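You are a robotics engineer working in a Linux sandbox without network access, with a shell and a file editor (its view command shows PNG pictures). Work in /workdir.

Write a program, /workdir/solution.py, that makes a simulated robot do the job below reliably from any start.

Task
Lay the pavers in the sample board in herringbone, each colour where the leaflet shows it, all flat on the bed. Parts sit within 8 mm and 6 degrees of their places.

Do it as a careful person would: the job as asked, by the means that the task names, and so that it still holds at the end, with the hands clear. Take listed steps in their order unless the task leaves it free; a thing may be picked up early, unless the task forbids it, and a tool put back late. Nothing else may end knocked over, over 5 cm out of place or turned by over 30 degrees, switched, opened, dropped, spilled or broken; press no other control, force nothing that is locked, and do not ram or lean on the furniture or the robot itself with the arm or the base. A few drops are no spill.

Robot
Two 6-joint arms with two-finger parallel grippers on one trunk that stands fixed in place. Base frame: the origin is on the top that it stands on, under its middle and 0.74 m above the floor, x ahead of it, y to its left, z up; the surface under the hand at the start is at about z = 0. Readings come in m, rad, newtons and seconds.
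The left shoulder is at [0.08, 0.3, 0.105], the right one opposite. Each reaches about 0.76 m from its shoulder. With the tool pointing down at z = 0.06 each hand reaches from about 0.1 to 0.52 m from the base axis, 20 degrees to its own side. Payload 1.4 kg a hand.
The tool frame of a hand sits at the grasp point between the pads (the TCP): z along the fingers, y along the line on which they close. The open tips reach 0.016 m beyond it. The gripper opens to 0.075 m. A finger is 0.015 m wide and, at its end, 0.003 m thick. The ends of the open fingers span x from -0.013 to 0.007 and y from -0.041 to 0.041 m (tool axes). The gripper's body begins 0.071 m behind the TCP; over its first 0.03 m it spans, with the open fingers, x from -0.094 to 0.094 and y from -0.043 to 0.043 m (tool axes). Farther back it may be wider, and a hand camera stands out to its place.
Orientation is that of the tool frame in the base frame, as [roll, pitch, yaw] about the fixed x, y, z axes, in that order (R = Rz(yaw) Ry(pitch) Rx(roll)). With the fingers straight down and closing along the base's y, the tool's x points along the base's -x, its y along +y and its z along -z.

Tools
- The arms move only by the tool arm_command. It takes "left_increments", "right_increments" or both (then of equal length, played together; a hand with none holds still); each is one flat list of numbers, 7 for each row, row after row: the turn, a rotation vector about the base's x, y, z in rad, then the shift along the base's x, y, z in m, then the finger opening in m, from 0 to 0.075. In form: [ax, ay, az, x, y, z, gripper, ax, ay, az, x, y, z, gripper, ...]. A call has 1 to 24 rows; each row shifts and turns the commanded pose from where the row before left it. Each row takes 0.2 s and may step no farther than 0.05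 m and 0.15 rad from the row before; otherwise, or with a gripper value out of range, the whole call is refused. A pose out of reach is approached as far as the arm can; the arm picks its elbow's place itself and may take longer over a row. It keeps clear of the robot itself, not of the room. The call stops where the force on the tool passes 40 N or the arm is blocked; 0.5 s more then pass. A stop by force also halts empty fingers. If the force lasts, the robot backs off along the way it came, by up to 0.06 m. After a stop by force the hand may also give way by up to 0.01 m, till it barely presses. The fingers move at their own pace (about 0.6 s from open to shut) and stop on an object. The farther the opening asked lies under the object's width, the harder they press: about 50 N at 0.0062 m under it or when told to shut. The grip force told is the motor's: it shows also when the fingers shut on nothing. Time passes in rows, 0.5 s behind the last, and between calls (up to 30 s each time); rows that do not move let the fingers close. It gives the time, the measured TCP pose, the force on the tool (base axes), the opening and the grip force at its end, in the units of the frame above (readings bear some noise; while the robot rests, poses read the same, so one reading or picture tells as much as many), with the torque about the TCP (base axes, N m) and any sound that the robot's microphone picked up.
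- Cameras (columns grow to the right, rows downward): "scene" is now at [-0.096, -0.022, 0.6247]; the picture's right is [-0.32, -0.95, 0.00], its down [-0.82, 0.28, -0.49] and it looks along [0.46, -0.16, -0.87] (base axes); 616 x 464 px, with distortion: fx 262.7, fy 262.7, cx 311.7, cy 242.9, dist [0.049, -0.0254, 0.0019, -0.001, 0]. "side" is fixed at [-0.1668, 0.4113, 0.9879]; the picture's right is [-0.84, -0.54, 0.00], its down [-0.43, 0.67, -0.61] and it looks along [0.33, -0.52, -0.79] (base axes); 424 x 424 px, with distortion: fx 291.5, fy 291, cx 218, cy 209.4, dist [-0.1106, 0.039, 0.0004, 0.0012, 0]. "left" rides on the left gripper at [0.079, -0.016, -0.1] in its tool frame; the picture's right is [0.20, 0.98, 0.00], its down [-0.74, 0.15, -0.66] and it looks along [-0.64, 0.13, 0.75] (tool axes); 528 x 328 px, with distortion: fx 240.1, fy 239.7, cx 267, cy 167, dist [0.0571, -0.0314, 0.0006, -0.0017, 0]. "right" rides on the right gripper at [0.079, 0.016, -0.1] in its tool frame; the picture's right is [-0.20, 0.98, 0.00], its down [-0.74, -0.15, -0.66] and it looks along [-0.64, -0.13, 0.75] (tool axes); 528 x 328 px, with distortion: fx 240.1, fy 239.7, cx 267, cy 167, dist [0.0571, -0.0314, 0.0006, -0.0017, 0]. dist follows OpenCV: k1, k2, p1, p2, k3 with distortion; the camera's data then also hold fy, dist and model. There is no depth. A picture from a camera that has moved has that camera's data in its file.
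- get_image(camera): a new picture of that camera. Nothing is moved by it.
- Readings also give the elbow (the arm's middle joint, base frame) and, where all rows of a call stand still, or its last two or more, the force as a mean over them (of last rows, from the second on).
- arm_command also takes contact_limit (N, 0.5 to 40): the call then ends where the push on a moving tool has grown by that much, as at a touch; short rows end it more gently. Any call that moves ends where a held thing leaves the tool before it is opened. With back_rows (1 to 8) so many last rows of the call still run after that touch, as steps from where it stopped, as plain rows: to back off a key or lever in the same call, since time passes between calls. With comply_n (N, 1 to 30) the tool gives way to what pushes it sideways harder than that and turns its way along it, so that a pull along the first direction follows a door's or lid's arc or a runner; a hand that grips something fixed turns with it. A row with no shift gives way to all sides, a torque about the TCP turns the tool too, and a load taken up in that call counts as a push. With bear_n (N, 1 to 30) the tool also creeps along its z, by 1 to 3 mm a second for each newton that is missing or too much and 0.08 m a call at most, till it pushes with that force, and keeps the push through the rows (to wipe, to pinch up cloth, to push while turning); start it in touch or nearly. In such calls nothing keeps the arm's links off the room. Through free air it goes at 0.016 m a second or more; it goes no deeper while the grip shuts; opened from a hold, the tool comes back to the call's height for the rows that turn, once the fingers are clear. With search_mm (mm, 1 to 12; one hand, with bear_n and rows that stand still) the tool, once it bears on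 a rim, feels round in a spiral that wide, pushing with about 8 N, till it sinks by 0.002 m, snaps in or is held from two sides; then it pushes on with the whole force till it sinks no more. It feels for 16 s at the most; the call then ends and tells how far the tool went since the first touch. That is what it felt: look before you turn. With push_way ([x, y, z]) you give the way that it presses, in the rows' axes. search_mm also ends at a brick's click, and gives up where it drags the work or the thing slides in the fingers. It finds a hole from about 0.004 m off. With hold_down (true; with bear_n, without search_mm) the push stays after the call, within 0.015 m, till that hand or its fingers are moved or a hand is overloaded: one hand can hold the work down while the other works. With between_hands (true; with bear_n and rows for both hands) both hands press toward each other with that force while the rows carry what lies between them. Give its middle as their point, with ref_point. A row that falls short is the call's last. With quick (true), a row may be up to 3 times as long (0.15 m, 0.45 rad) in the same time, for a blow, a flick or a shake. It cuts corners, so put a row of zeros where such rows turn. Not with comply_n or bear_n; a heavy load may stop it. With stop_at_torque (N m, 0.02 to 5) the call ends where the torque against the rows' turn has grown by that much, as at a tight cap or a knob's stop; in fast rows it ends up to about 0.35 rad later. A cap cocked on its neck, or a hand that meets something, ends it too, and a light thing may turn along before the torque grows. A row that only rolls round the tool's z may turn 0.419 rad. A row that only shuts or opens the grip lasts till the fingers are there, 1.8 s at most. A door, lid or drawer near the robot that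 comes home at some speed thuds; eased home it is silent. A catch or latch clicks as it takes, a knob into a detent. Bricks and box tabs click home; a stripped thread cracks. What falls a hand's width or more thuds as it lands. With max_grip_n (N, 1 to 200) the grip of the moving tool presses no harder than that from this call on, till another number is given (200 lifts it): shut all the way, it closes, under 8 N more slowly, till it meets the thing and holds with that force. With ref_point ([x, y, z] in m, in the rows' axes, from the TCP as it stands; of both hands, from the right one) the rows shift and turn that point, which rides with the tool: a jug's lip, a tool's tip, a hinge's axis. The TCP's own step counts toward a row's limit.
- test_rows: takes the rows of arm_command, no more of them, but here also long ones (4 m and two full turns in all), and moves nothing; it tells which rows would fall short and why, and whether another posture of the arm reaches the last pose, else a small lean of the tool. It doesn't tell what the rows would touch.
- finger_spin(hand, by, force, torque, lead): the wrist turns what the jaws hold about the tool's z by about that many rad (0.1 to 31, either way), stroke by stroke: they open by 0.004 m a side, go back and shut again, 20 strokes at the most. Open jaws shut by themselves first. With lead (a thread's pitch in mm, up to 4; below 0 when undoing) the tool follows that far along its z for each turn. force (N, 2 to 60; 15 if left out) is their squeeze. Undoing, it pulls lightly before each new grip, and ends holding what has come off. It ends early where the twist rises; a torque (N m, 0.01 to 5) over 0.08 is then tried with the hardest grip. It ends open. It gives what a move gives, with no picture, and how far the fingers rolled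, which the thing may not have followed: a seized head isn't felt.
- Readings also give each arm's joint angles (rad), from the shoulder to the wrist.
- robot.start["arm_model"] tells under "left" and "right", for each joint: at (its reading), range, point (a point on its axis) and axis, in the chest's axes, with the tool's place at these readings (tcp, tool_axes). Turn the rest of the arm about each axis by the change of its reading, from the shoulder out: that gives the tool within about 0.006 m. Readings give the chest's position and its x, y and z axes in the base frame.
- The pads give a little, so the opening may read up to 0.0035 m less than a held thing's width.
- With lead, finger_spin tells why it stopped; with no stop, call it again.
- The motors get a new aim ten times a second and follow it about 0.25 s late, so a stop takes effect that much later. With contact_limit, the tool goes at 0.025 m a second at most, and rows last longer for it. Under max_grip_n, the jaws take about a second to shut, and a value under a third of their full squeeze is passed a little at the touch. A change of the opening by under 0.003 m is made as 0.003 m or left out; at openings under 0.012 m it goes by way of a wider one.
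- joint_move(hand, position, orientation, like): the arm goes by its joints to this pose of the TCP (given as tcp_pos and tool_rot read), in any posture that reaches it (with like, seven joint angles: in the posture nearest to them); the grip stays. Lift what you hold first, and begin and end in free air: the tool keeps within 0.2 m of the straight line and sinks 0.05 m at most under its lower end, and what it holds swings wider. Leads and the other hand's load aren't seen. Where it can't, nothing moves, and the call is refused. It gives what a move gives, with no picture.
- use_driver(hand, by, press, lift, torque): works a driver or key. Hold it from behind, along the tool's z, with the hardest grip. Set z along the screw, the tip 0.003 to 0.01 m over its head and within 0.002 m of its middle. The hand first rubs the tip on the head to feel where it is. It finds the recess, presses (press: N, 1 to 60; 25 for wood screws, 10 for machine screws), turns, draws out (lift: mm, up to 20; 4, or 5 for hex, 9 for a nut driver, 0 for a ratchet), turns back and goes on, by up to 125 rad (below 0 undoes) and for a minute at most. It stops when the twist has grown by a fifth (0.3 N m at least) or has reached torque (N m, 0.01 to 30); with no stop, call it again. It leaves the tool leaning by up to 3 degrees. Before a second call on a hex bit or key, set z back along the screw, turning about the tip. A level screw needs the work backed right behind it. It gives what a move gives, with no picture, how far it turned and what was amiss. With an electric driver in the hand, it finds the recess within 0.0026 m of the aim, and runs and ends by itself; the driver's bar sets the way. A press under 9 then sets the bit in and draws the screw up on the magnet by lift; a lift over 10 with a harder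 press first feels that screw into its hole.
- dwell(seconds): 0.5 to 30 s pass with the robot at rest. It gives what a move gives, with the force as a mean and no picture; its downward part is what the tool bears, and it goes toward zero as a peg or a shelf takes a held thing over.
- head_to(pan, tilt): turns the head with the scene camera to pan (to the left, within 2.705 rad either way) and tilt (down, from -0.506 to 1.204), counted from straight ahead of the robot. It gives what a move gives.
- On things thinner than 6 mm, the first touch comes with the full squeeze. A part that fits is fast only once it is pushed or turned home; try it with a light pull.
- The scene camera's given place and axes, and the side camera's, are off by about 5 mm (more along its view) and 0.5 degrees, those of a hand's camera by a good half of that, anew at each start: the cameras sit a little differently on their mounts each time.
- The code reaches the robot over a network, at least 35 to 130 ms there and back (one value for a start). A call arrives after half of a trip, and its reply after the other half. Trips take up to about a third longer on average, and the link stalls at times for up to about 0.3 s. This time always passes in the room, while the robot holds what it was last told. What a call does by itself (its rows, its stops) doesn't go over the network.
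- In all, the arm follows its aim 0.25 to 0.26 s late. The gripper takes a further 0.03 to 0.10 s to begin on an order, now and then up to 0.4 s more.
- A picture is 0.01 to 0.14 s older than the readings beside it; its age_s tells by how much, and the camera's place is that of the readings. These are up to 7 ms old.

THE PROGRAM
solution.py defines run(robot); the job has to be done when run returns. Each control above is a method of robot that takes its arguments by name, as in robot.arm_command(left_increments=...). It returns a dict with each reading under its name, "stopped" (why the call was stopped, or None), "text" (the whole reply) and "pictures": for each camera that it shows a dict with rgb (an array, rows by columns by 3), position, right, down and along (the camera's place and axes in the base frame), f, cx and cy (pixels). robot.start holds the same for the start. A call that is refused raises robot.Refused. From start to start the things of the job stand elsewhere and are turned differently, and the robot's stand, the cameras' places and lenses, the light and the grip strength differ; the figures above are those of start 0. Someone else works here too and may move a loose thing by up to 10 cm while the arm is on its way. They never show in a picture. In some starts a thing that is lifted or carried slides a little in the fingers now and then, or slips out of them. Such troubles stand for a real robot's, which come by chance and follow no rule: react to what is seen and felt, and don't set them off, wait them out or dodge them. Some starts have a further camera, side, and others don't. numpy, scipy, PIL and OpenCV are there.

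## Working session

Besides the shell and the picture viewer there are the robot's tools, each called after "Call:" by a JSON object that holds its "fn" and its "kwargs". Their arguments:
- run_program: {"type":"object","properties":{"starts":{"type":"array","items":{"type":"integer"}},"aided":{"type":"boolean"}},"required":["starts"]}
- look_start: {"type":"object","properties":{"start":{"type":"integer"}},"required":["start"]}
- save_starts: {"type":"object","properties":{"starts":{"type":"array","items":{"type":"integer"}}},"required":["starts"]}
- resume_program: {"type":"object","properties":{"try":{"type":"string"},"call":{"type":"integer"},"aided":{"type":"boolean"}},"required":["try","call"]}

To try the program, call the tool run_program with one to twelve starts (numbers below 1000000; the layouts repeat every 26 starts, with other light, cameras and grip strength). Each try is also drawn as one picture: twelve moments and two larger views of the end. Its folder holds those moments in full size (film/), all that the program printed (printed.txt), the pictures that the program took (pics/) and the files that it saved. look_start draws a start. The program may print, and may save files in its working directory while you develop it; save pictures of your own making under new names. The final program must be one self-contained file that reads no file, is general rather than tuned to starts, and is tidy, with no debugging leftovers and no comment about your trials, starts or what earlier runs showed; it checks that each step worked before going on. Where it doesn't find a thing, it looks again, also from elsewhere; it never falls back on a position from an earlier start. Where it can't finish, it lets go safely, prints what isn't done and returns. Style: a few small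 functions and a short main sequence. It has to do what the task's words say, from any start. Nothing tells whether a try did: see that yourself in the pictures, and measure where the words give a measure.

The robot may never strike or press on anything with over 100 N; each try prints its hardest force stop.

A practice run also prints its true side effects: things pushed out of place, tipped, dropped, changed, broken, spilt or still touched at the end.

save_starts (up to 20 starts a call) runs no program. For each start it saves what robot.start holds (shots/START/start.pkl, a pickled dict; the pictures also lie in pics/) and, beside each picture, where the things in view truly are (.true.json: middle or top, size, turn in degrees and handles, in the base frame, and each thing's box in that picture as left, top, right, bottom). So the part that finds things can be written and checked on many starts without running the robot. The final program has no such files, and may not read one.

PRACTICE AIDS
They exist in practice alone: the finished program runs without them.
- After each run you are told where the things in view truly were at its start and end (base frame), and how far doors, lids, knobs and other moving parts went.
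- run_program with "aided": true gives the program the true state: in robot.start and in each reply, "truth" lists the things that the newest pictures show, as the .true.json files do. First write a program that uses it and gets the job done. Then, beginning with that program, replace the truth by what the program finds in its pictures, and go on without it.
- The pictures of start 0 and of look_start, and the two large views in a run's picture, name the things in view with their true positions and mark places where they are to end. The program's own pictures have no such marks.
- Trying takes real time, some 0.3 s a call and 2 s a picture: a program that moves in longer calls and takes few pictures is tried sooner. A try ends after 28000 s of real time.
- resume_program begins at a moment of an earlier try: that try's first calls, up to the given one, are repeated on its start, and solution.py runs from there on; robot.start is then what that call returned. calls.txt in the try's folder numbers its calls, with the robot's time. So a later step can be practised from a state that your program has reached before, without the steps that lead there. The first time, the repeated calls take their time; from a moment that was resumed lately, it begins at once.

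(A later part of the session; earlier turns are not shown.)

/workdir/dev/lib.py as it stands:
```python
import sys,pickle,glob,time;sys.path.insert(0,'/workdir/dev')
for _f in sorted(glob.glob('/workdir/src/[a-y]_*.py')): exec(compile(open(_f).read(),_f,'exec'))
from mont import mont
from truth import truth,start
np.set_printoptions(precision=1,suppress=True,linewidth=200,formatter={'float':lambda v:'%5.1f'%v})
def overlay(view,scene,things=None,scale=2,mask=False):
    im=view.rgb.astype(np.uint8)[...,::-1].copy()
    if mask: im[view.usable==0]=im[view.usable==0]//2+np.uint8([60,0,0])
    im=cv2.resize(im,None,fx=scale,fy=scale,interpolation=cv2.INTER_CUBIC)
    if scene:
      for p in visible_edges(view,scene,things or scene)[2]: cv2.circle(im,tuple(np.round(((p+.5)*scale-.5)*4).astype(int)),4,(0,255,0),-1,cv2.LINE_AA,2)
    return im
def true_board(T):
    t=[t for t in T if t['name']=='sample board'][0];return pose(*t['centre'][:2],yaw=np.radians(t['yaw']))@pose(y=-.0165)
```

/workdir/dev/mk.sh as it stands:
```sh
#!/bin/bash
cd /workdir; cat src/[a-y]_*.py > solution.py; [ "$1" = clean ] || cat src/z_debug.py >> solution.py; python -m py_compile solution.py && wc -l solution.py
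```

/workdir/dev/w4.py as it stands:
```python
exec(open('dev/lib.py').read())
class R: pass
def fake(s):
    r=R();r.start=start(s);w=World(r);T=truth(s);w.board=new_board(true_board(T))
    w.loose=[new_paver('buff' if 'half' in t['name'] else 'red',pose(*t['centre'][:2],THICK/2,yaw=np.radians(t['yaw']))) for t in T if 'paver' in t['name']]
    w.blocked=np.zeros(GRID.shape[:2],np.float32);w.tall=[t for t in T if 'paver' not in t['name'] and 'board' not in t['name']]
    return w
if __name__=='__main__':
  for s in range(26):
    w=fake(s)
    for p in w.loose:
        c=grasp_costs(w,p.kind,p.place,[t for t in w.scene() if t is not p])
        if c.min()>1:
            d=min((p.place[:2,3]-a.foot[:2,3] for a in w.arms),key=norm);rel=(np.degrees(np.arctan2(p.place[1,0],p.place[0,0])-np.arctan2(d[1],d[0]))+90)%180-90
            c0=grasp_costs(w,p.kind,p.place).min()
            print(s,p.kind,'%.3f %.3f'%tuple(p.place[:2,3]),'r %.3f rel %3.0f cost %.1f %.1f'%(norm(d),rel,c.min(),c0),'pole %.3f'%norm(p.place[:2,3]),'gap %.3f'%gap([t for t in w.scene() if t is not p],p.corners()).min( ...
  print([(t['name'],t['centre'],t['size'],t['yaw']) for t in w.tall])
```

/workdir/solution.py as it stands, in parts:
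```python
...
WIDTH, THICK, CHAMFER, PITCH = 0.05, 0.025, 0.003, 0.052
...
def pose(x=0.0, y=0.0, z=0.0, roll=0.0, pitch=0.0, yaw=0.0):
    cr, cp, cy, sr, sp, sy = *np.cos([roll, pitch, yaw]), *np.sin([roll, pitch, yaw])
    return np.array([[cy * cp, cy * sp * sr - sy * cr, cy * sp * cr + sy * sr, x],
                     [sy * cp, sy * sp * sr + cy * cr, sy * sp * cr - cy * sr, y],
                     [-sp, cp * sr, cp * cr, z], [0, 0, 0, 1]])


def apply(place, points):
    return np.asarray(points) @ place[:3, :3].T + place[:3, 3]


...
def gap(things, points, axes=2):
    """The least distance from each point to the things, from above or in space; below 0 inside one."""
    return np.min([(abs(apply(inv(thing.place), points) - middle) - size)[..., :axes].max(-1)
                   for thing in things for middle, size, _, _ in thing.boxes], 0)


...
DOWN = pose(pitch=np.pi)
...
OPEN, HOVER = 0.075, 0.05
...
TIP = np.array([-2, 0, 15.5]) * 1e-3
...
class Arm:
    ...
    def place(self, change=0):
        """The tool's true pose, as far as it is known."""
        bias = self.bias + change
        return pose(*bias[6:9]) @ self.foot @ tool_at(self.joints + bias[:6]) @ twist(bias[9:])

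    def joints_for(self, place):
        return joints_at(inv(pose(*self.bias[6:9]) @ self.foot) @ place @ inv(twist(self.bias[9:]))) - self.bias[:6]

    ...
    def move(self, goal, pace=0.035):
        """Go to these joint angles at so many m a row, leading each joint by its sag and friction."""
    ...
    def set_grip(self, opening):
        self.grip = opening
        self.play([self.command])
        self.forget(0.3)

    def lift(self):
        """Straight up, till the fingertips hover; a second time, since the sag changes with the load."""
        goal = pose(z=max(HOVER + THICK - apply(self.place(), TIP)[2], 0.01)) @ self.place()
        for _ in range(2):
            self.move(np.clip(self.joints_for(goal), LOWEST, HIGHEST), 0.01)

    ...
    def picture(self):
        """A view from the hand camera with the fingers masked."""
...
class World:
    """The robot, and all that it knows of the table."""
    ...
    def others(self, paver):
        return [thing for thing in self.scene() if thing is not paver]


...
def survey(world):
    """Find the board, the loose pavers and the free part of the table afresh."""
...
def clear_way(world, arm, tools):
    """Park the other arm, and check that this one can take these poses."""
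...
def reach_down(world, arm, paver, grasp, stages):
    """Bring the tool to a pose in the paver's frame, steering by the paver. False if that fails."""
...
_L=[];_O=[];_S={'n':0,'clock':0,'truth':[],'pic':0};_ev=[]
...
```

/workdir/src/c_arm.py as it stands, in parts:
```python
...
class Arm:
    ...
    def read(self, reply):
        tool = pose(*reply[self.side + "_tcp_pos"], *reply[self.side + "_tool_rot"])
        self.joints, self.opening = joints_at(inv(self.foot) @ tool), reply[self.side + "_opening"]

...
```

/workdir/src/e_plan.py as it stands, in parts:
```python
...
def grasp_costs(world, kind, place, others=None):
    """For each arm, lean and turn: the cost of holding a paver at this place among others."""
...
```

View /tmp/a.png

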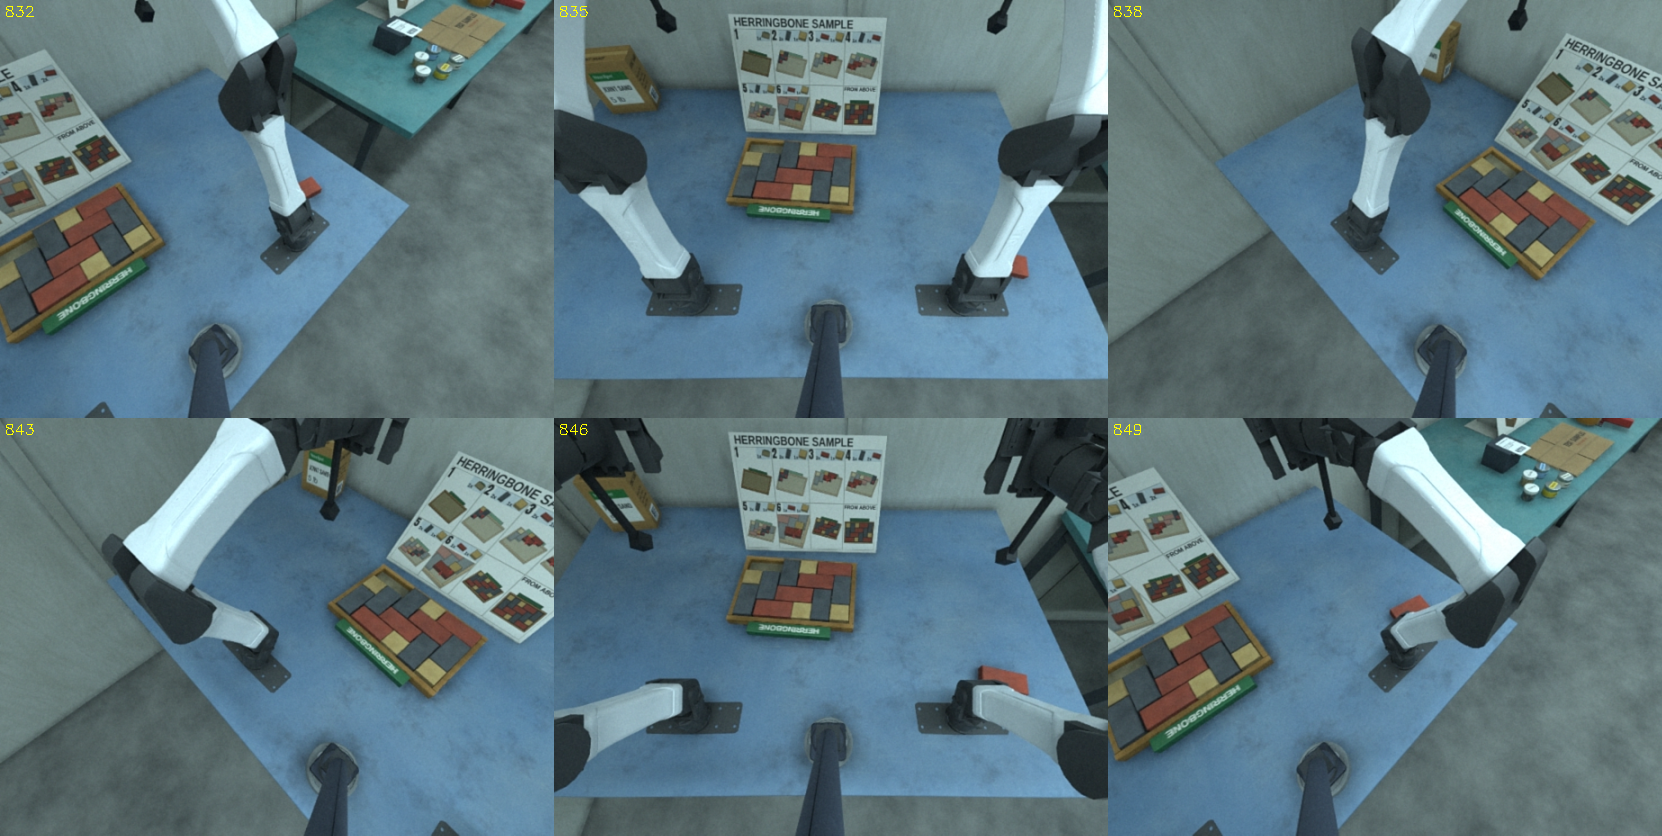

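View /tmp/b.png

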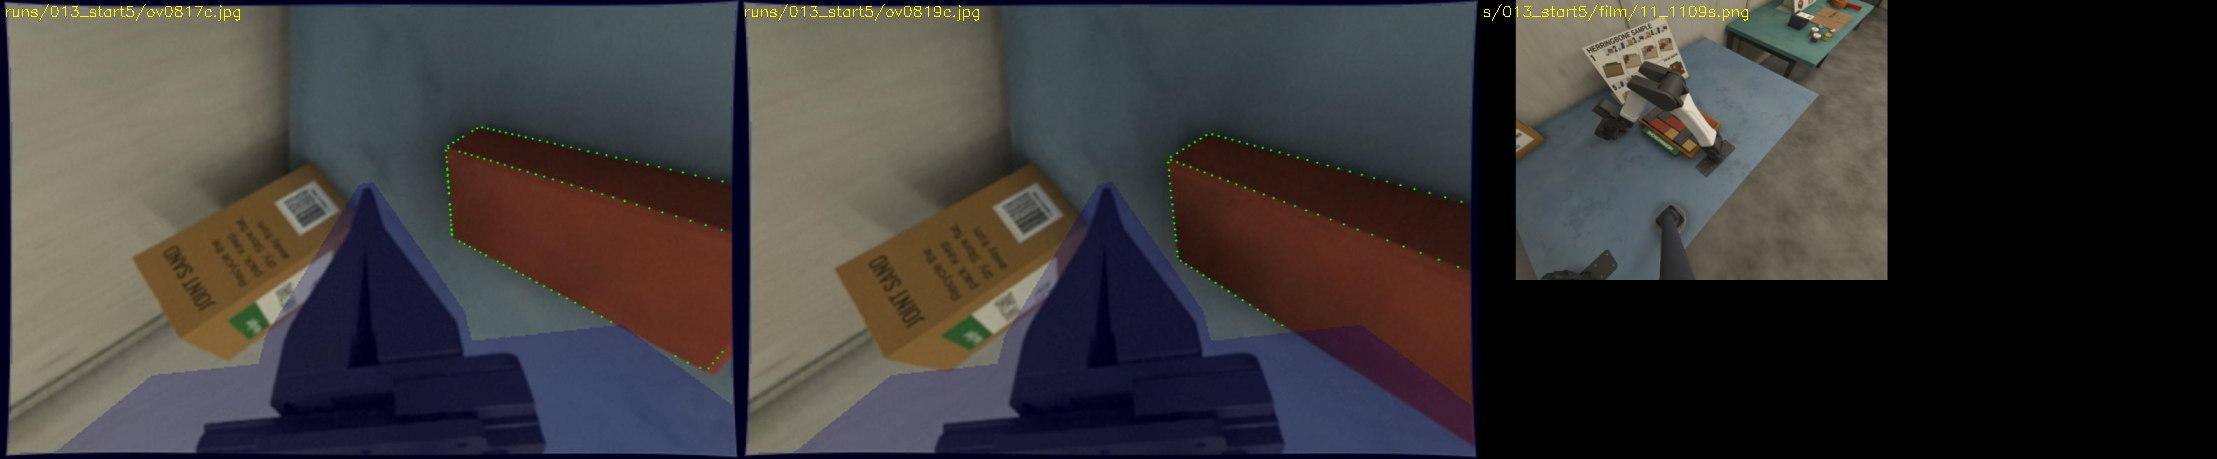

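```bash
cd /workdir && cp solution.py dev/solution_013.py && cp -r src dev/src_013 && cat > dev/exp6.py <<'E'

def _near(xy):
    t=min([t for t in _S['truth'] if 'paver' in t['name']],key=lambda t:norm(np.subtract(t['centre'][:2],xy)));return np.r_[np.multiply(t['centre'],1e3),t['yaw'],t['tilt']]
def _run(robot):
    world=World(robot);survey(world);out=[]
    cands=[]
    for p in world.loose:
        arm=min(world.arms,key=lambda a:norm(a.foot[:2,3]-p.place[:2,3]));d=p.place[:2,3]-arm.foot[:2,3]
        u=-d/norm(d)
        if norm(d)>.27 and gap(world.others(p),np.array([p.place[:3,3]+np.r_[u,0]*x for x in (.02,.05,.07)])).min()>.05: cands.append((norm(d),p,arm,u))
    cands.sort(key=lambda c:-c[0])
    for (r,p,arm,u),depth,roll in zip(cands,(.008,.004,.008,.012,.006),(0,0,1.2,0,0)):
        tilt=np.clip((r-.45)*3.3,0,.6)
        tool=pose(*(p.place[:2,3]+u*.012),THICK,yaw=np.arctan2(-u[1],-u[0]))@pose(pitch=-tilt)@DOWN@pose(yaw=roll)@pose(*-TIP)
        touch=inv(p.place)@tool
        if not clear_way(world,arm,[tool]): continue
        arm.grip=0
        if reach_down(world,arm,p,touch,[(.02,.005),(.004,.002)]):
            t0=_near(p.place[:2,3]);tool=p.place@touch;nl=arm.note_lag;arm.note_lag=lambda s:None
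            F=[]
            for x in (0,.02,.04,.06):
                arm.move(arm.joints_for(pose(*u*x,-depth)@tool),.006);F.append(np.round(_L[-1][2][arm.side+'_contact_force']).astype(int).tolist()+[round(apply(arm.place(),TIP)[2]*1e3,1)])
            moved=(apply(arm.place(),TIP)-apply(tool,TIP))[:2]@u
            arm.note_lag=nl;arm.lift();arm.picture()
            d=_near(p.place[:2,3]+u*.03)-t0
            print(p.kind,'r %.2f tilt %.2f depth %.0f roll'%(r,tilt,depth*1e3),roll,'tip %.0f paver %.0f side %.0f yaw %.0f'%(moved*1e3,d[:2]@u,np.cross(u,d[:2]),d[3]),F)
        else: arm.lift();print('no reach',r)
        arm.set_grip(OPEN)
E
dev/mk.sh && cat dev/exp6.py >> solution.py
```

```text
1183 solution.py
```

Call:
{"fn": "run_program", "kwargs": {"starts": [5,13,0], "aided": true}}

```text
start 5: the program ran to its end; ended at 127 s after 86 calls; force stops 0; side effects: paver red is still touched; picture: runs/014_start5/film.png
truly, at the start (base frame, m): sample board middle [0.31, -0.292, 0.013], turned 7.0 degrees; clay paver middle [0.299, -0.059, 0.013], turned -4.0 degrees; clay paver middle [0.328, -0.628, 0.013], turned 1.0 degrees; clay paver middle [0.356, 0.163, 0.013], turned -178.0 degrees; clay paver middle [0.461, -0.555, 0.013], turned -15.0 degrees; clay paver middle [0.607, 0.002, 0.013], turned 39.0 degrees; clay paver middle [0.114, -0.523, 0.013], turned 8.0 degrees; clay paver middle [0.398, 0.066, 0.013], turned 2.0 degrees; clay paver middle [0.31, -0.528, 0.013], turned 166.0 degrees; clay paver middle [0.446, -0.036, 0.013], turned -135.0 degrees; clay paver middle [0.331, -0.757, 0.013], turned 55.0 degrees; half paver middle [0.077, -0.132, 0.013], turned -4.0 degrees; half paver middle [0.214, -0.523, 0.013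], turned 0.0 degrees; half paver middle [0.586, 0.142, 0.013], turned -128.0 degrees; half paver middle [0.51, -0.732, 0.013], turned 165.0 degrees; leaflet middle [0.652, -0.385, 0.133], turned -91.0 degrees
truly, at the end (base frame, m): sample board middle [0.31, -0.292, 0.013], turned 7.0 degrees; clay paver middle [0.299, -0.058, 0.013], turned -4.0 degrees; clay paver middle [0.328, -0.628, 0.013], turned 1.0 degrees; clay paver middle [0.356, 0.163, 0.013], turned -178.0 degrees; clay paver middle [0.461, -0.555, 0.013], turned -15.0 degrees; clay paver middle [0.607, 0.002, 0.013], turned 39.0 degrees; clay paver middle [0.114, -0.523, 0.013], turned 8.0 degrees; clay paver middle [0.398, 0.066, 0.013], turned 2.0 degrees; clay paver middle [0.31, -0.528, 0.013], turned 166.0 degrees; clay paver middle [0.446, -0.036, 0.013], turned -135.0 degrees; clay paver middle [0.331, -0.757, 0.013], turned 55.0 degrees; half paver middle [0.077, -0.132, 0.013], turned -4.0 degrees; half paver middle [0.214, -0.523, 0.013], turned 0.0 degrees; half paver middle [0.582, 0.144, 0.013], turned -129.0 degrees; half paver middle [0.51, -0.732, 0.013], turned 165.0 degrees
no reach 0.6381244957691448
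buff r 0.56 tilt 0.36 depth 4 roll 0 tip 81 paver 4 side 0 yaw -1 [[-4, 1, 2, np.float64(24.7)], [2, -1, 1, np.float64(11.1)], [4, -1, 0, np.float64(1.4)], [3, -1, 0, np.float64(5.0)]]
cpu 12; 24:survey 14 + 0; 85:CRASH ion.py", line 1205, in _run
    arm.move(arm.joints_for(pose(

start 13: the program ran to its end; ended at 150 s after 104 calls; force stops 0; side effects: none; picture: runs/014_start13/film.png
truly, at the start (base frame, m): sample board middle [0.364, 0.3, 0.013], turned -90.0 degrees; clay paver middle [0.305, 0.793, 0.013], turned 170.0 degrees; clay paver middle [0.145, 0.106, 0.013], turned 57.0 degrees; clay paver middle [0.324, 0.706, 0.013], turned 13.0 degrees; clay paver middle [0.498, 0.065, 0.013], turned 145.0 degrees; clay paver middle [0.643, 0.592, 0.013], turned 123.0 degrees; clay paver middle [0.307, 0.045, 0.013], turned 5.0 degrees; clay paver middle [0.322, 0.589, 0.013], turned -135.0 degrees; clay paver middle [0.418, -0.205, 0.013], turned 164.0 degrees; clay paver middle [0.519, 0.541, 0.013], turned 165.0 degrees; clay paver middle [0.463, -0.025, 0.013], turned 0.0 degrees; half paver middle [0.119, 0.44, 0.013], turned 23.0 degrees; half paver middle [0.138, -0.064, 0.013], turned -142.0 degrees; half paver middle [0.084, 0.631, 0.013], turned 147.0 degrees; half paver middle [0.335, -0.104, 0.013], turned 9.0 degrees; leaflet middle [0.682, 0.259, 0.133], turned -92.0 degrees
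truly, at the end (base frame, m): sample board middle [0.364, 0.3, 0.013], turned -90.0 degrees; clay paver middle [0.305, 0.793, 0.013], turned 170.0 degrees; clay paver middle [0.145, 0.106, 0.013], turned 57.0 degrees; clay paver middle [0.324, 0.706, 0.013], turned 13.0 degrees; clay paver middle [0.498, 0.065, 0.013], turned 145.0 degrees; clay paver middle [0.643, 0.592, 0.013], turned 123.0 degrees; clay paver middle [0.307, 0.045, 0.013], turned 5.0 degrees; clay paver middle [0.321, 0.587, 0.013], turned -135.0 degrees; clay paver middle [0.414, -0.206, 0.013], turned 164.0 degrees; clay paver middle [0.519, 0.541, 0.013], turned 165.0 degrees; clay paver middle [0.463, -0.025, 0.013], turned 0.0 degrees; half paver middle [0.119, 0.44, 0.013], turned 23.0 degrees; half paver middle [0.138, -0.064, 0.013], turned -142.0 degrees; half paver middle [0.083, 0.626, 0.013], turned 145.0 degrees; half paver middle [0.33, -0.107, 0.013], turned 9.0 degrees
dark r 0.39 tilt 0.00 depth 8 roll 0 tip 44 paver 2 side 1 yaw 0 [[0, 0, 3, np.float64(21.1)], [2, 3, 2, np.float64(22.5)], [2, 3, 2, np.float64(22.9)], [2, 4, 2, np.float64(22.6)]]
dark r 0.37 tilt 0.00 depth 4 roll 0 tip 59 paver 4 side -0 yaw 0 [[0, -1, 3, np.float64(23.0)], [4, 2, 2, np.float64(24.4)], [3, 0, 2, np.float64(24.7)], [2, 0, -1, np.float64(20.6)]]
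buff r 0.34 tilt 0.00 depth 8 roll 1.2 tip 59 paver 6 side -0 yaw 0 [[1, 0, 8, np.float64(24.5)], [2, 2, 4, np.float64(25.5)], [0, 0, 0, np.float64(21.1)], [1, 1, 1, np.float64(17.5)]]
buff r 0.34 tilt 0.00 depth 12 roll 0 tip 62 paver 5 side -1 yaw -2 [[0, 3, 12, np.float64(24.1)], [1, 4, 8, np.float64(25.4)], [0, 4, 6, np.float64(24.9)], [0, 2, -1, np.float64(11.7)]]
cpu 13; 24:survey 13 + 0

start 0: the program ran to its end; ended at 132 s after 85 calls; force stops 0; side effects: none; picture: runs/014_start0/film.png
truly, at the start (base frame, m): sample board middle [0.332, -0.264, 0.013], turned -89.0 degrees; clay paver middle [0.109, 0.116, 0.013], turned -75.0 degrees; clay paver middle [0.292, -0.546, 0.013], turned -3.0 degrees; clay paver middle [0.363, 0.022, 0.013], turned 29.0 degrees; clay paver middle [0.455, -0.494, 0.013], turned -8.0 degrees; clay paver middle [0.045, -0.122, 0.013], turned -117.0 degrees; clay paver middle [0.018, -0.523, 0.013], turned 82.0 degrees; clay paver middle [0.561, 0.102, 0.013], turned 111.0 degrees; clay paver middle [0.303, -0.634, 0.013], turned -22.0 degrees; clay paver middle [0.505, 0.216, 0.013], turned 162.0 degrees; clay paver middle [0.533, -0.602, 0.013], turned 177.0 degrees; half paver middle [0.141, -0.199, 0.013], turned 62.0 degrees; half paver middle [0.4, -0.772, 0.013], turned -75.0 degrees; half paver middle [0.231, 0.066, 0.013], turned 87.0 degrees; half paver middle [0.504, -0.691, 0.013], turned 14.0 degrees; box of joint sand middle [0.668, 0.31, 0.085], turned -81.0 degrees
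truly, at the end (base frame, m): sample board middle [0.332, -0.264, 0.013], turned -89.0 degrees; clay paver middle [0.109, 0.116, 0.013], turned -75.0 degrees; clay paver middle [0.291, -0.544, 0.013], turned -3.0 degrees; clay paver middle [0.297, -0.026, 0.013], turned 28.0 degrees; clay paver middle [0.455, -0.494, 0.013], turned -8.0 degrees; clay paver middle [0.045, -0.122, 0.013], turned -117.0 degrees; clay paver middle [0.018, -0.523, 0.013], turned 82.0 degrees; clay paver middle [0.561, 0.102, 0.013], turned 111.0 degrees; clay paver middle [0.303, -0.634, 0.013], turned -22.0 degrees; clay paver middle [0.505, 0.216, 0.013], turned 162.0 degrees; clay paver middle [0.533, -0.602, 0.013], turned 177.0 degrees; half paver middle [0.141, -0.199, 0.013], turned 62.0 degrees; half paver middle [0.4, -0.772, 0.013], turned -75.0 degrees; half paver middle [0.225, 0.078, 0.013], turned 87.0 degrees; half paver middle [0.504, -0.691, 0.013], turned 14.0 degrees
no reach 0.5307972350592778
no reach 0.41011646970921983
red r 0.35 tilt 0.00 depth 12 roll 0 tip 59 paver 2 side -1 yaw 0 [[0, 0, 12, np.float64(27.9)], [2, -3, 8, np.float64(28.8)], [3, -4, 7, np.float64(29.0)], [0, -1, 1, np.float64(18.6)]]
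buff r 0.29 tilt 0.00 depth 6 roll 0 tip 57 paver 13 side -2 yaw 0 [[1, -1, 10, np.float64(27.2)], [2, -4, 5, np.float64(28.4)], [3, -3, 7, np.float64(28.8)], [0, 0, 1, np.float64(23.5)]]
cpu 12; 24:survey 14 + 0; 34:refused
```

```bash
cd /workdir && awk '$1>=25 && $1<=52' runs/014_start0/trace.txt | cut -c1-190 | head -50; echo; awk '$1>=25' runs/014_start5/trace.txt | cut -c1-190 | head -70
```

```text
  26   44.7   test []
  30   52.4   align cam [ 13.4  -5.2   2.1  -2.2   2.0   0.3] 0.83 sd [  7.9   8.8   1.7   0.6   0.9   2.0]
  30   52.4   go False tip [516.5 111.0  27.1] err [-29.8   2.9 -17.9] F None
  34   56.4   test ['row 12, 13, 14 (row 12: joint 4 at its end (1 is at the shoulder); short by 0.011 m and 0.0 rad; ano']
  34   56.4 !! refused
  35   56.4   test []
  39   63.9   align cam [  8.3   7.3  -6.0   0.7  -0.0  -0.7] 0.87 sd [  6.8   7.0   0.9   0.7   0.7   1.8]
  41   67.2   go True tip [348.7  28.4  46.0] err [  1.3  -0.1   1.0] F [0.1, -0.1, 0.9]
  42   67.2   align cam [ 12.1  -2.6   0.8  -0.1   0.1   0.7] 0.15 sd [  1.2   1.3   1.2   0.6   0.7   1.1]
  48   77.8   test []
  52   83.8   align cam [ -7.6  -6.8  -1.7   0.7  -1.3  -1.3] 0.82 sd [  8.2   8.6   0.7   0.7   0.8   2.1]

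  26   43.9   test []
  30   52.7   align cam [ -0.7   2.3   3.4   0.1   0.3  -0.9] 0.87 sd [  7.2   8.9   4.7   1.5   1.8   1.9]
  30   52.7   go False tip [490.9 -697.3  17.4] err [-20.8  34.1 -27.6] F None
  36   63.2   test []
  40   71.5   align cam [ -2.6  -4.0   2.3   1.0   0.1  -0.8] 0.89 sd [  7.8   8.8   2.5   1.0   1.4   1.9]
  41   73.7   go True tip [585.0 140.4  37.0] err [  4.6  -1.6  -8.0] F [0.5, -0.9, -0.2]
  42   73.7   align cam [ -0.5  -1.2   0.4  -0.1   0.2  -0.2] 0.89 sd [  1.0   1.1   0.7   0.6   0.7   1.0]
  43   75.3   go True tip [575.9 143.0  38.1] err [ -4.6   1.0  -6.9] F [0.8, -1.1, 0.7]
  44   75.3   align cam [ -0.0   0.2   0.0  -0.1   0.1  -0.1] 0.89 sd [  0.8   0.9   0.6   0.5   0.5   0.8]
  45   76.9   go True tip [573.6 144.9  33.3] err [ -6.8   3.0 -11.7] F [-1.7, -0.8, -0.1]
  46   76.9   align cam [ -0.1  -0.1  -0.2  -0.0   0.0   0.0] 0.89 sd [  0.7   0.8   0.5   0.5   0.5   0.7]
  47   78.5   go True tip [574.3 144.1  33.3] err [ -6.0   2.2 -11.7] F [-2.4, 0.6, -0.2]
  48   78.5   align cam [ -0.0   0.3  -0.1  -0.0   0.0  -0.0] 0.89 sd [  0.7   0.8   0.5   0.4   0.4   0.6]
  49   80.2   go True tip [585.9 140.0  31.5] err [  5.7  -1.5   2.5] F [-2.4, 0.0, 0.5]
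  50   80.2   align cam [ -1.1  -0.1  -0.2  -0.0  -0.0   0.0] 0.90 sd [  0.8   0.8   0.5   0.4   0.4   0.5]
  51   81.6   go True tip [589.8 139.1  26.0] err [ 10.2  -2.6  -3.0] F [0.5, -0.9, 5.4]
  52   81.6   align cam [  0.7  -0.3   0.2  -0.0   0.0   0.0] 0.89 sd [  0.7   0.8   0.5   0.4   0.4   0.5]
  53   83.5   go True tip [589.0 139.1  26.1] err [  9.0  -2.7  -2.9] F [4.1, -1.8, 4.6]
  54   83.5   align cam [  0.1  -0.1   0.2   0.0  -0.1  -0.0] 0.89 sd [  0.9   1.0   0.6   0.5   0.5   0.6]
  55   85.1   go True tip [584.9 140.2  26.1] err [  4.9  -1.7  -2.9] F [5.3, -2.6, 4.8]
  56   85.1   align cam [ -0.3   0.1   0.2  -0.0  -0.1  -0.0] 0.89 sd [  0.8   0.8   0.6   0.4   0.4   0.6]
  67  103.3   test []
  71  111.2   align cam [ -2.7   4.6  -7.1   2.7  -0.2   0.4] 0.77 sd [  7.7   7.5   0.7   0.7   0.7   1.7]
  73  114.7   go True tip [294.7 -75.0  40.9] err [ -0.7  -0.8  -4.1] F [1.7, 2.2, 0.2]
  74  114.7   align cam [  0.6  -1.7   0.3   0.8  -0.9   0.1] 0.80 sd [  1.1   1.1   0.4   0.4   0.4   1.0]
  75  116.3   go True tip [293.1 -76.5  32.2] err [ -2.3  -2.3   3.2] F [1.2, 2.1, 1.6]
  76  116.3   align cam [  0.2  -0.4  -0.4   0.3  -0.4   0.0] 0.70 sd [  0.8   0.8   0.4   0.4   0.4   0.7]
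  77  117.7   go True tip [293.3 -75.6  32.5] err [ -2.2  -1.7   3.5] F [2.0, 0.4, 3.8]
  78  117.7   align cam [  0.0  -0.1  -0.1   0.2  -0.3  -0.0] 0.72 sd [  0.7   0.7   0.3   0.3   0.3   0.6]
  79  119.1   go True tip [293.8 -74.5  31.8] err [ -1.7  -0.9   2.8] F [-1.3, -1.0, 6.5]
  80  119.1   align cam [ -0.1   0.1  -0.5   0.1  -0.2  -0.0] 0.72 sd [  0.7   0.7   0.3   0.3   0.3   0.6]
  81  120.5   go True tip [294.0 -74.0  32.1] err [ -1.2  -0.4   3.1] F [-0.3, -2.3, 9.5]
  82  120.5   align cam [  0.0  -0.1  -0.2   0.1  -0.2  -0.0] 0.72 sd [  0.6   0.6   0.3   0.3   0.3   0.5]
  85  126.6 !! CRASH ion.py", line 1205, in _run
    arm.move(arm.joints_for(pose(*u*x,-depth)@tool),.006);F.append(np.round(_L[-1][2][arm.side+'_contact_force']).astype(int).tolist()+[round(apply(arm.place(),TIP)[2]*1e3,1)])
    ~~~~~~~~^^^^^^^^^^^^^^^^^^^^^^^^^^^^^^^^^^^^^^^^^^^^^
  File "solution.py", line 501, in move
    return self.play(np.clip([*commands, commands[-1]], LOWEST, HIGHEST))
           ~~~~~~~~~^^^^^^^^^^^^^^^^^^^^^^^^^^^^^^^^^^^^^^^^^^^^^^^^^^^^^
  File "solution.py", line 469, in play
    reply = self.robot.arm_command(**rows)
  File "solution.py", line 1104, in f
    o=getattr(s.r,n)(**k);_S['n']+=1;_S['clock']=o.get('clock',_S['clock'])
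    return self._answer()
           ~~~~~~~~~~~~^^
Refused: row 1 steps farther than a row can; nothing moved
```

```bash
cd /workdir && cat dev/w7.py; cat > dev/x3.py <<'E'
exec(open('dev/w4.py').read().split("if __name__")[0])
rows=[]
for s in range(26):
    w=fake(s)
    for p in w.loose:
        d=min((p.place[:2,3]-a.foot[:2,3] for a in w.arms),key=norm);rel=(np.degrees(np.arctan2(p.place[1,0],p.place[0,0])-np.arctan2(d[1],d[0]))+90)%180-90
        if p.kind=='buff': rel=(rel+45)%90-45
        rows.append((norm(d),s,p.kind,abs(rel),*p.place[:2,3],grasp_costs(w,p.kind,p.place).min()))
rows.sort()
for r in rows:
    if r[0]>.555 or r[0]<.19: print('r %.3f start %2d %4s rel %2.0f at %.3f %.3f cost %.1f'%r)
E
python dev/x3.py
```

```text
__name__='x'
exec(open('dev/w4.py').read())
def tall(w):
    m=np.zeros(GRID.shape[:2],bool)
    for t in w.tall:
        P=pose(*t['centre'][:2],yaw=np.radians(t['yaw']));m|=(abs(apply(inv(P),GRID))[...,:2]<np.array(t['size'][:2])/2).all(-1)
    w.blocked=np.float32(ndimage.distance_transform_edt(m)*CELL);return m
ims=[]
for s in range(26):
    w=fake(s);m=tall(w);im=np.full((330,620,3),255,np.uint8);px=lambda p:np.int32(np.c_[310-p[:,1]*330,290-p[:,0]*330])
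    im[tuple(px(GRID[m]).T[::-1].clip(0,[[329],[619]]))]=0
    def draw(t,c):
        for mid,size,_,_ in t.boxes[:1] if t.kind!='board' else t.boxes: cv2.polylines(im,[cv2.convexHull(px(apply(t.place,mid+CORNERS*size)))],True,c)
    for t in w.scene(): draw(t,(0,0,0))
    allp=list(w.loose);dist=lambda p:min(norm(p.place[:2,3]-a.foot[:2,3]) for a in w.arms)
    for p in sorted(allp,key=dist):
        out=[];k=p.kind;real=w.others
        for it in range(4):
            c=grasp_costs(w,p.kind,p.place,w.others(p)).min()
            if c<=HARD_GRASP: break
            full=w.loose;w.others=lambda q:[w.board]+[t for t in full if t is not q];w.loose=[p]
            try: arm,_,hook,stroke,op=plan_push(w,k)
            except GiveUp: out.append('FAIL');draw(p,(0,0,255));break
            finally: w.loose=full;del w.others
            T=p.place@hook;out.append('%s tilt %.0f op %.0f len %.0f'%(arm.side,np.degrees(np.arccos(-T[2,2])),op*1e3,norm(stroke)*1e3-15))
            a=p.place[:3,3].copy();p.place=p.place@pose(*stroke*(1-.015/norm(stroke)));draw(p,(0,160,0));cv2.line(im,*map(tuple,px(np.array([a,p.place[:3,3]])).tolist()),(255,0,0))
        if out: print(s,k,out,'%.1f'%c)
        if out: w.loose.remove(p)
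    ims.append(im)
mont(ims[:15],'/tmp/a.png',3,1);mont(ims[15:],'/tmp/b.png',3,1)
r 0.111 start  7  red rel 85 at 0.166 -0.333 cost 0.9
r 0.118 start  6  red rel 52 at 0.176 0.279 cost 1.5
r 0.118 start 15  red rel 61 at 0.172 -0.263 cost 0.9
r 0.124 start 15 buff rel 40 at 0.152 0.217 cost 1.4
r 0.124 start 20 buff rel 24 at 0.148 0.212 cost 0.6
r 0.127 start 11 buff rel 18 at 0.179 -0.343 cost 0.5
r 0.129 start 25 buff rel 24 at 0.157 -0.215 cost 0.5
r 0.130 start  0 buff rel 11 at 0.141 -0.199 cost 0.4
r 0.132 start 17  red rel 12 at 0.179 0.358 cost 1.1
r 0.134 start 21 buff rel 13 at 0.139 0.192 cost 0.3
r 0.136 start  7 buff rel 11 at 0.166 0.215 cost 0.2
r 0.142 start  2 buff rel  3 at 0.101 -0.164 cost 0.1
r 0.145 start  9 buff rel 15 at 0.068 -0.155 cost 0.1
r 0.145 start 16 buff rel 32 at 0.138 0.177 cost 0.4
r 0.147 start 10  red rel 66 at 0.120 0.166 cost 0.2
r 0.147 start 23 buff rel 14 at 0.125 -0.168 cost 0.0
r 0.148 start  2  red rel 45 at 0.194 -0.362 cost 0.8
r 0.152 start 13 buff rel 44 at 0.119 0.440 cost 0.7
r 0.153 start  1  red rel 89 at 0.207 0.259 cost 0.0
r 0.153 start 19  red rel 32 at 0.191 0.380 cost 0.9
r 0.154 start 15 buff rel 16 at 0.170 -0.408 cost 0.0
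r 0.154 start 23 buff rel 22 at 0.194 -0.377 cost 0.0
r 0.155 start 23  red rel 65 at 0.064 0.145 cost 0.2
r 0.156 start  4  red rel 40 at 0.166 0.186 cost 0.8
r 0.156 start  6  red rel 52 at 0.198 -0.373 cost 0.4
r 0.157 start 19  red rel 62 at 0.148 0.170 cost 0.1
r 0.157 start 10  red rel 26 at 0.195 -0.220 cost 0.8
r 0.159 start 12  red rel 52 at 0.219 -0.306 cost 0.4
r 0.160 start  4 buff rel 19 at 0.212 0.349 cost 0.0
r 0.161 start  8  red rel 68 at 0.208 0.238 cost 0.0
r 0.164 start  3 buff rel 37 at 0.219 -0.339 cost 0.3
r 0.166 start 22 buff rel  8 at 0.135 0.152 cost 0.0
r 0.167 start 17 buff rel 38 at 0.187 -0.192 cost 0.3
r 0.167 start  4 buff rel 43 at 0.058 0.133 cost 0.4
r 0.168 start 14 buff rel 32 at 0.143 0.154 cost 0.0
r 0.168 start 20 buff rel 40 at 0.127 0.454 cost 0.3
r 0.169 start 14  red rel 66 at 0.124 0.456 cost 0.0
r 0.169 start 18  red rel 55 at 0.176 -0.178 cost 0.1
r 0.169 start  5 buff rel  2 at 0.077 -0.132 cost 0.0
r 0.170 start 19  red rel 59 at 0.168 -0.431 cost 0.0
r 0.173 start 20  red rel 48 at 0.154 -0.155 cost 0.3
r 0.175 start 15  red rel 21 at 0.183 0.425 cost 0.4
r 0.177 start  8 buff rel 23 at 0.214 -0.386 cost 0.0
r 0.178 start 25  red rel 83 at 0.128 -0.465 cost 0.0
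r 0.179 start  0  red rel 32 at 0.045 -0.122 cost 0.4
r 0.180 start 25  red rel 13 at 0.067 -0.120 cost 0.8
r 0.180 start 21  red rel 61 at 0.182 0.433 cost 0.0
r 0.181 start 19  red rel 25 at 0.042 -0.120 cost 0.8
r 0.184 start 22 buff rel 42 at 0.187 -0.167 cost 0.1
r 0.184 start 25  red rel 13 at 0.210 0.193 cost 0.2
r 0.185 start  3  red rel 43 at 0.196 -0.426 cost 0.2
r 0.187 start  3 buff rel 28 at 0.076 0.114 cost 0.1
r 0.189 start  9  red rel  1 at 0.095 -0.486 cost 0.1
r 0.190 start 18  red rel 63 at 0.074 0.489 cost 0.0
r 0.556 start 20  red rel 53 at 0.425 0.719 cost inf
r 0.561 start  0  red rel 30 at 0.533 -0.602 cost inf
r 0.563 start  8  red rel 77 at 0.560 -0.558 cost inf
r 0.563 start 11  red rel  7 at 0.570 -0.539 cost inf
r 0.567 start  1  red rel  2 at 0.577 -0.532 cost inf
r 0.567 start 14 buff rel 11 at 0.544 0.595 cost inf
r 0.569 start  9  red rel 89 at 0.591 0.096 cost inf
r 0.569 start  8  red rel 22 at 0.604 0.133 cost inf
r 0.573 start 11  red rel 46 at 0.419 -0.747 cost inf
r 0.582 start  0 buff rel 21 at 0.400 -0.772 cost inf
r 0.583 start  9  red rel 75 at 0.577 -0.570 cost inf
r 0.591 start  0 buff rel 35 at 0.504 -0.691 cost inf
r 0.607 start  1 buff rel 37 at 0.510 -0.707 cost inf
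r 0.609 start 23  red rel 82 at 0.492 -0.730 cost inf
r 0.616 start 20  red rel 57 at 0.622 -0.048 cost inf
r 0.616 start 24 buff rel 22 at 0.431 -0.792 cost inf
r 0.620 start 20  red rel 75 at 0.555 0.673 cost inf
r 0.623 start 12  red rel 26 at 0.542 0.694 cost inf
r 0.623 start  5  red rel 68 at 0.607 0.002 cost inf
r 0.624 start  5 buff rel 29 at 0.510 -0.732 cost inf
r 0.636 start 25  red rel 83 at 0.617 -0.607 cost inf
r 0.638 start  2  red rel 87 at 0.566 -0.689 cost inf
r 0.643 start 10  red rel 64 at 0.674 0.492 cost inf
r 0.652 start 13  red rel 84 at 0.643 0.592 cost inf
```

```bash
cd /workdir && for s in 19 13 5 0 24 7; do echo "== $s"; awk '/ push (left|right)/{print; on=1; e=""} on&&/  go /{n=split($0,a,"err"); split(a[2],b,"]"); m=split(b[1],c," "); e=e" "c[m]} on&&/survey/{print "   dz:" e; on=0; getline; print "   " substr($0,1,230)}' runs/013_start$s/trace.txt | cut -c1-240; done; python dev/w7.py | grep -E "tilt [45]|FAIL"
```

```text
== 19
 527  663.1 push right red(0.040,-0.124,0.013,121) to [130.6 -69.9] tilt 11 0.03 q [ 86.8  -7.2 138.0  54.8   9.3 -54.6]
   dz: -0.3 8.6 8.0 9.9 8.3 8.2 6.7 7.3
    568  735.6 board(0.368,-0.020,0.000,-89) buff(0.309,0.249,0.013,50) dark(0.592,0.275,0.013,13) dark(0.568,0.496,0.013,165) buff(0.487,-0.482,0.013,27) red(0.207,-0.019,0.013,116)
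 604  778.3 push left dark(0.592,0.275,0.013,13) to [529.1 260.6] tilt 29 0.0 q [  1.1  49.6  64.1  37.8   5.6  97.0]
   dz: 3.6 1.9 3.8 -1.6 2.4 3.0 3.4
    646  845.7 board(0.368,-0.020,0.000,-89) dark(0.534,0.262,0.013,15) buff(0.309,0.249,0.013,51) dark(0.570,0.496,0.013,165) buff(0.488,-0.480,0.013,28) red(0.192,0.381,0.013,-1)
 720  945.8 push left dark(0.570,0.496,0.013,165) to [468.3 522.6] tilt 46 0.0 q [ 28.3  55.7  61.2  26.1 -29.3  53.4]
   dz: 3.5 2.9 2.6 5.9 6.4 6.4 6.3 6.3
    761 1013.8 board(0.368,-0.020,0.000,-89) dark(0.469,0.519,0.013,163) buff(0.310,0.248,0.013,50) buff(0.489,-0.480,0.013,27) red(0.194,0.382,0.013,-1)
== 13
 444  538.5 push left red(0.306,0.799,0.013,170) to [290.9 715.2] tilt 29 0.0 q [ 69.1  48.4  65.5  34.0   4.4 101.6]
   dz: -5.9 6.8 3.5 2.3 -1.5 -1.7 5.1 7.4 7.6 7.5
    492  612.1 board(0.345,0.299,0.000,-90) buff(0.333,-0.103,0.013,10) dark(0.465,-0.023,0.013,1) red(0.293,0.722,0.013,-5) dark(0.515,0.544,0.013,164) buff(0.120,0.445,0.013,23)
 551  703.6 push left red(0.648,0.597,0.013,123) to [518.9 512.0] tilt 52 0.0 q [ 31.8  60.8  56.5   7.2   1.2  92.8]
   dz: -8.7 -0.8 7.1 6.8 11.0 12.6 12.5 12.8 13.1 12.6 11.2
    598  783.8 board(0.345,0.299,0.000,-90) buff(0.337,-0.102,0.013,9) dark(0.460,-0.023,0.013,0) buff(0.119,0.447,0.013,23)
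== 5
 539  675.4 push left buff(0.593,0.137,0.013,52) to [541.9 176.9] tilt 34 0.0 q [-11.0  52.5  60.3  36.7 -15.4  65.1]
   dz: 2.7 4.5 0.9 2.6 2.3 2.2
    578  741.0 board(0.317,-0.315,0.000,6) buff(0.539,0.177,0.013,52) buff(0.530,-0.743,0.013,76) red(0.613,-0.010,0.013,39)
 650  841.1 push right buff(0.530,-0.743,0.013,76) to [428.2 -717.1] tilt 52 0.0 q [-44.5  57.0  66.1   8.7  23.1 106.7]
   dz: 2.9 -4.1 -5.2 5.9 5.6 9.2 9.5 9.7 9.4 9.2
    695  914.6 board(0.317,-0.315,0.000,6) buff(0.425,-0.714,0.013,-6) red(0.612,-0.012,0.013,39)
 697  918.7 push right buff(0.425,-0.714,0.013,-6) to [320.5 -702.2] tilt 46 0.0 q [-59.1  53.6  64.5  29.0  34.9 -50.2]
   dz: -2.8 -2.8 -3.2 -2.6 3.9 4.1 7.8 7.5 7.5 7.4 6.8
    744  994.9 board(0.317,-0.315,0.000,6) red(0.611,-0.012,0.013,39) buff(0.303,-0.686,0.013,-7)
 813 1077.9 push right red(0.611,-0.012,0.013,39) to [491.3 -109.9] tilt 52 0.0 q [ 30.6  59.5  61.3   7.9   6.8  93.0]
== 0
 466  562.7 push left dark(0.551,0.099,0.013,112) to [453.9  60.4] tilt 34 0.0 q [-27.2  48.5  66.4  34.9  16.0 -45.9]
   dz: 8.7 -4.3 1.8 -1.4 1.9 2.5 3.5 4.0 3.7
    509  633.0 board(0.315,-0.267,0.000,-88) red(0.055,-0.123,0.013,63) dark(0.541,-0.609,0.013,-4) dark(0.468,0.064,0.013,118) buff(0.416,-0.789,0.013,17) buff(0.518,-0.703,0.013,12)
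 578  723.8 push right dark(0.541,-0.609,0.013,-4) to [416.3 -600.5] tilt 52 0.0 q [-40.4  59.3  61.2  16.4  27.7 -69.3]
   dz: 2.6 6.0 5.9 9.0 8.8 8.8 8.7 8.8 8.4
    620  795.3 board(0.315,-0.267,0.000,-88) dark(0.407,-0.598,0.013,-1) red(0.058,-0.123,0.013,63) buff(0.517,-0.701,0.013,11) buff(0.414,-0.788,0.013,16)
 685  875.9 push right buff(0.414,-0.788,0.013,16) to [372.6 -638.4] tilt 52 0.0 q [-46.2  58.7  61.9  15.2 -22.4  67.7]
   dz: -5.0 -1.2 6.5 4.0 6.3 6.1 5.7 5.3 5.0 4.8 4.6
    730  949.3 board(0.315,-0.267,0.000,-88) red(0.059,-0.123,0.013,63) buff(0.366,-0.637,0.013,15) buff(0.517,-0.702,0.013,17)
 773 1002.1 push right buff(0.517,-0.702,0.013,17) to [471.9 -553.7] tilt 52 0.0 q [-32.5  66.8  44.7  28.2 -30.7  58.0]
   dz: -2.6 4.4 5.1 4.6 3.2 2.6 1.8 1.9 1.7 1.4
    815 1072.9 board(0.315,-0.267,0.000,-88) red(0.059,-0.123,0.013,63) buff(0.468,-0.539,0.013,17)
== 24
 557  701.4 push right buff(0.435,-0.798,0.013,14) to [408.9 -695.9] tilt 52 0.0 q [-46.2  59.2  59.3  11.5 -22.7  71.2]
   dz: 1.6 4.5 4.5 7.8 7.2 7.2 6.8 6.2
    598  774.3 board(0.314,-0.297,0.000,177) red(0.003,-0.108,0.013,156) buff(0.406,-0.704,0.013,9)
== 7
 417  511.0 push left red(0.587,0.385,0.013,141) to [533.3 319.8] tilt 34 0.0 q [  3.8  48.6  67.0  33.5  13.7 -46.6]
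   dz: 2.4 1.7 -2.6 -2.9 6.6 6.9 6.7 6.0
    459  586.7 board(0.411,0.107,0.000,85) buff(0.172,0.224,0.013,40) buff(0.437,-0.323,0.013,58) dark(0.388,0.611,0.013,4) dark(0.304,-0.341,0.013,159) red(0.543,0.323,0.013,148) red(0.162,-0.325,0.013,77)
 809 1055.4 push right red(0.163,-0.326,0.013,78) to [144.5 -409.3] tilt 17 0.03 q [ 32.9  -6.3 139.5  61.9  -0.8  42.1]
   dz: 0.5 0.9 -1.0 -2.0 -0.7 -0.1 1.6
    849 1124.3 board(0.411,0.107,0.000,85)
0 red ['left tilt 40 op 0 len 90'] 0.1
0 red ['right tilt 46 op 0 len 90'] 0.1
0 buff ['right tilt 40 op 0 len 70'] 0.3
0 buff ['right tilt 52 op 0 len 140'] 0.2
1 red ['right tilt 40 op 0 len 70'] 0.2
1 buff ['right tilt 52 op 0 len 140', 'right tilt 29 op 30 len 30'] 0.1
2 red ['right tilt 46 op 0 len 70'] 0.2
2 red ['right tilt 46 op 0 len 90'] 0.2
2 red ['right tilt 52 op 0 len 110', 'right tilt 29 op 0 len 110'] 0.8
5 red ['right tilt 52 op 0 len 140'] 0.1
5 buff ['right tilt 52 op 0 len 30', 'right tilt 52 op 0 len 140'] 0.3
7 red ['left tilt 40 op 0 len 90'] 0.1
8 red ['left tilt 46 op 0 len 90'] 0.1
10 red ['left tilt 52 op 0 len 110'] 0.7
11 red ['right tilt 40 op 0 len 140'] 0.1
12 red ['left tilt 52 op 0 len 90', 'left tilt 40 op 0 len 140'] 0.1
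13 red ['left tilt 52 op 0 len 140', 'left tilt 29 op 30 len 50', 'left tilt 29 op 30 len 30'] 0.6
16 buff ['left tilt 40 op 0 len 90'] 0.2
19 red ['left tilt 46 op 0 len 90'] 0.1
20 red ['left tilt 46 op 0 len 90'] 1.2
20 red ['left tilt 52 op 0 len 140'] 1.1
20 red ['left tilt 46 op 0 len 140'] 0.2
22 red ['right tilt 40 op 0 len 110'] 0.2
23 red ['right tilt 40 op 0 len 140'] 0.5
24 buff ['right tilt 52 op 0 len 140'] 1.0
25 buff ['right tilt 46 op 0 len 90'] 0.2
25 red ['right tilt 46 op 0 len 140', 'right tilt 20 op 0 len 110'] 0.0
```

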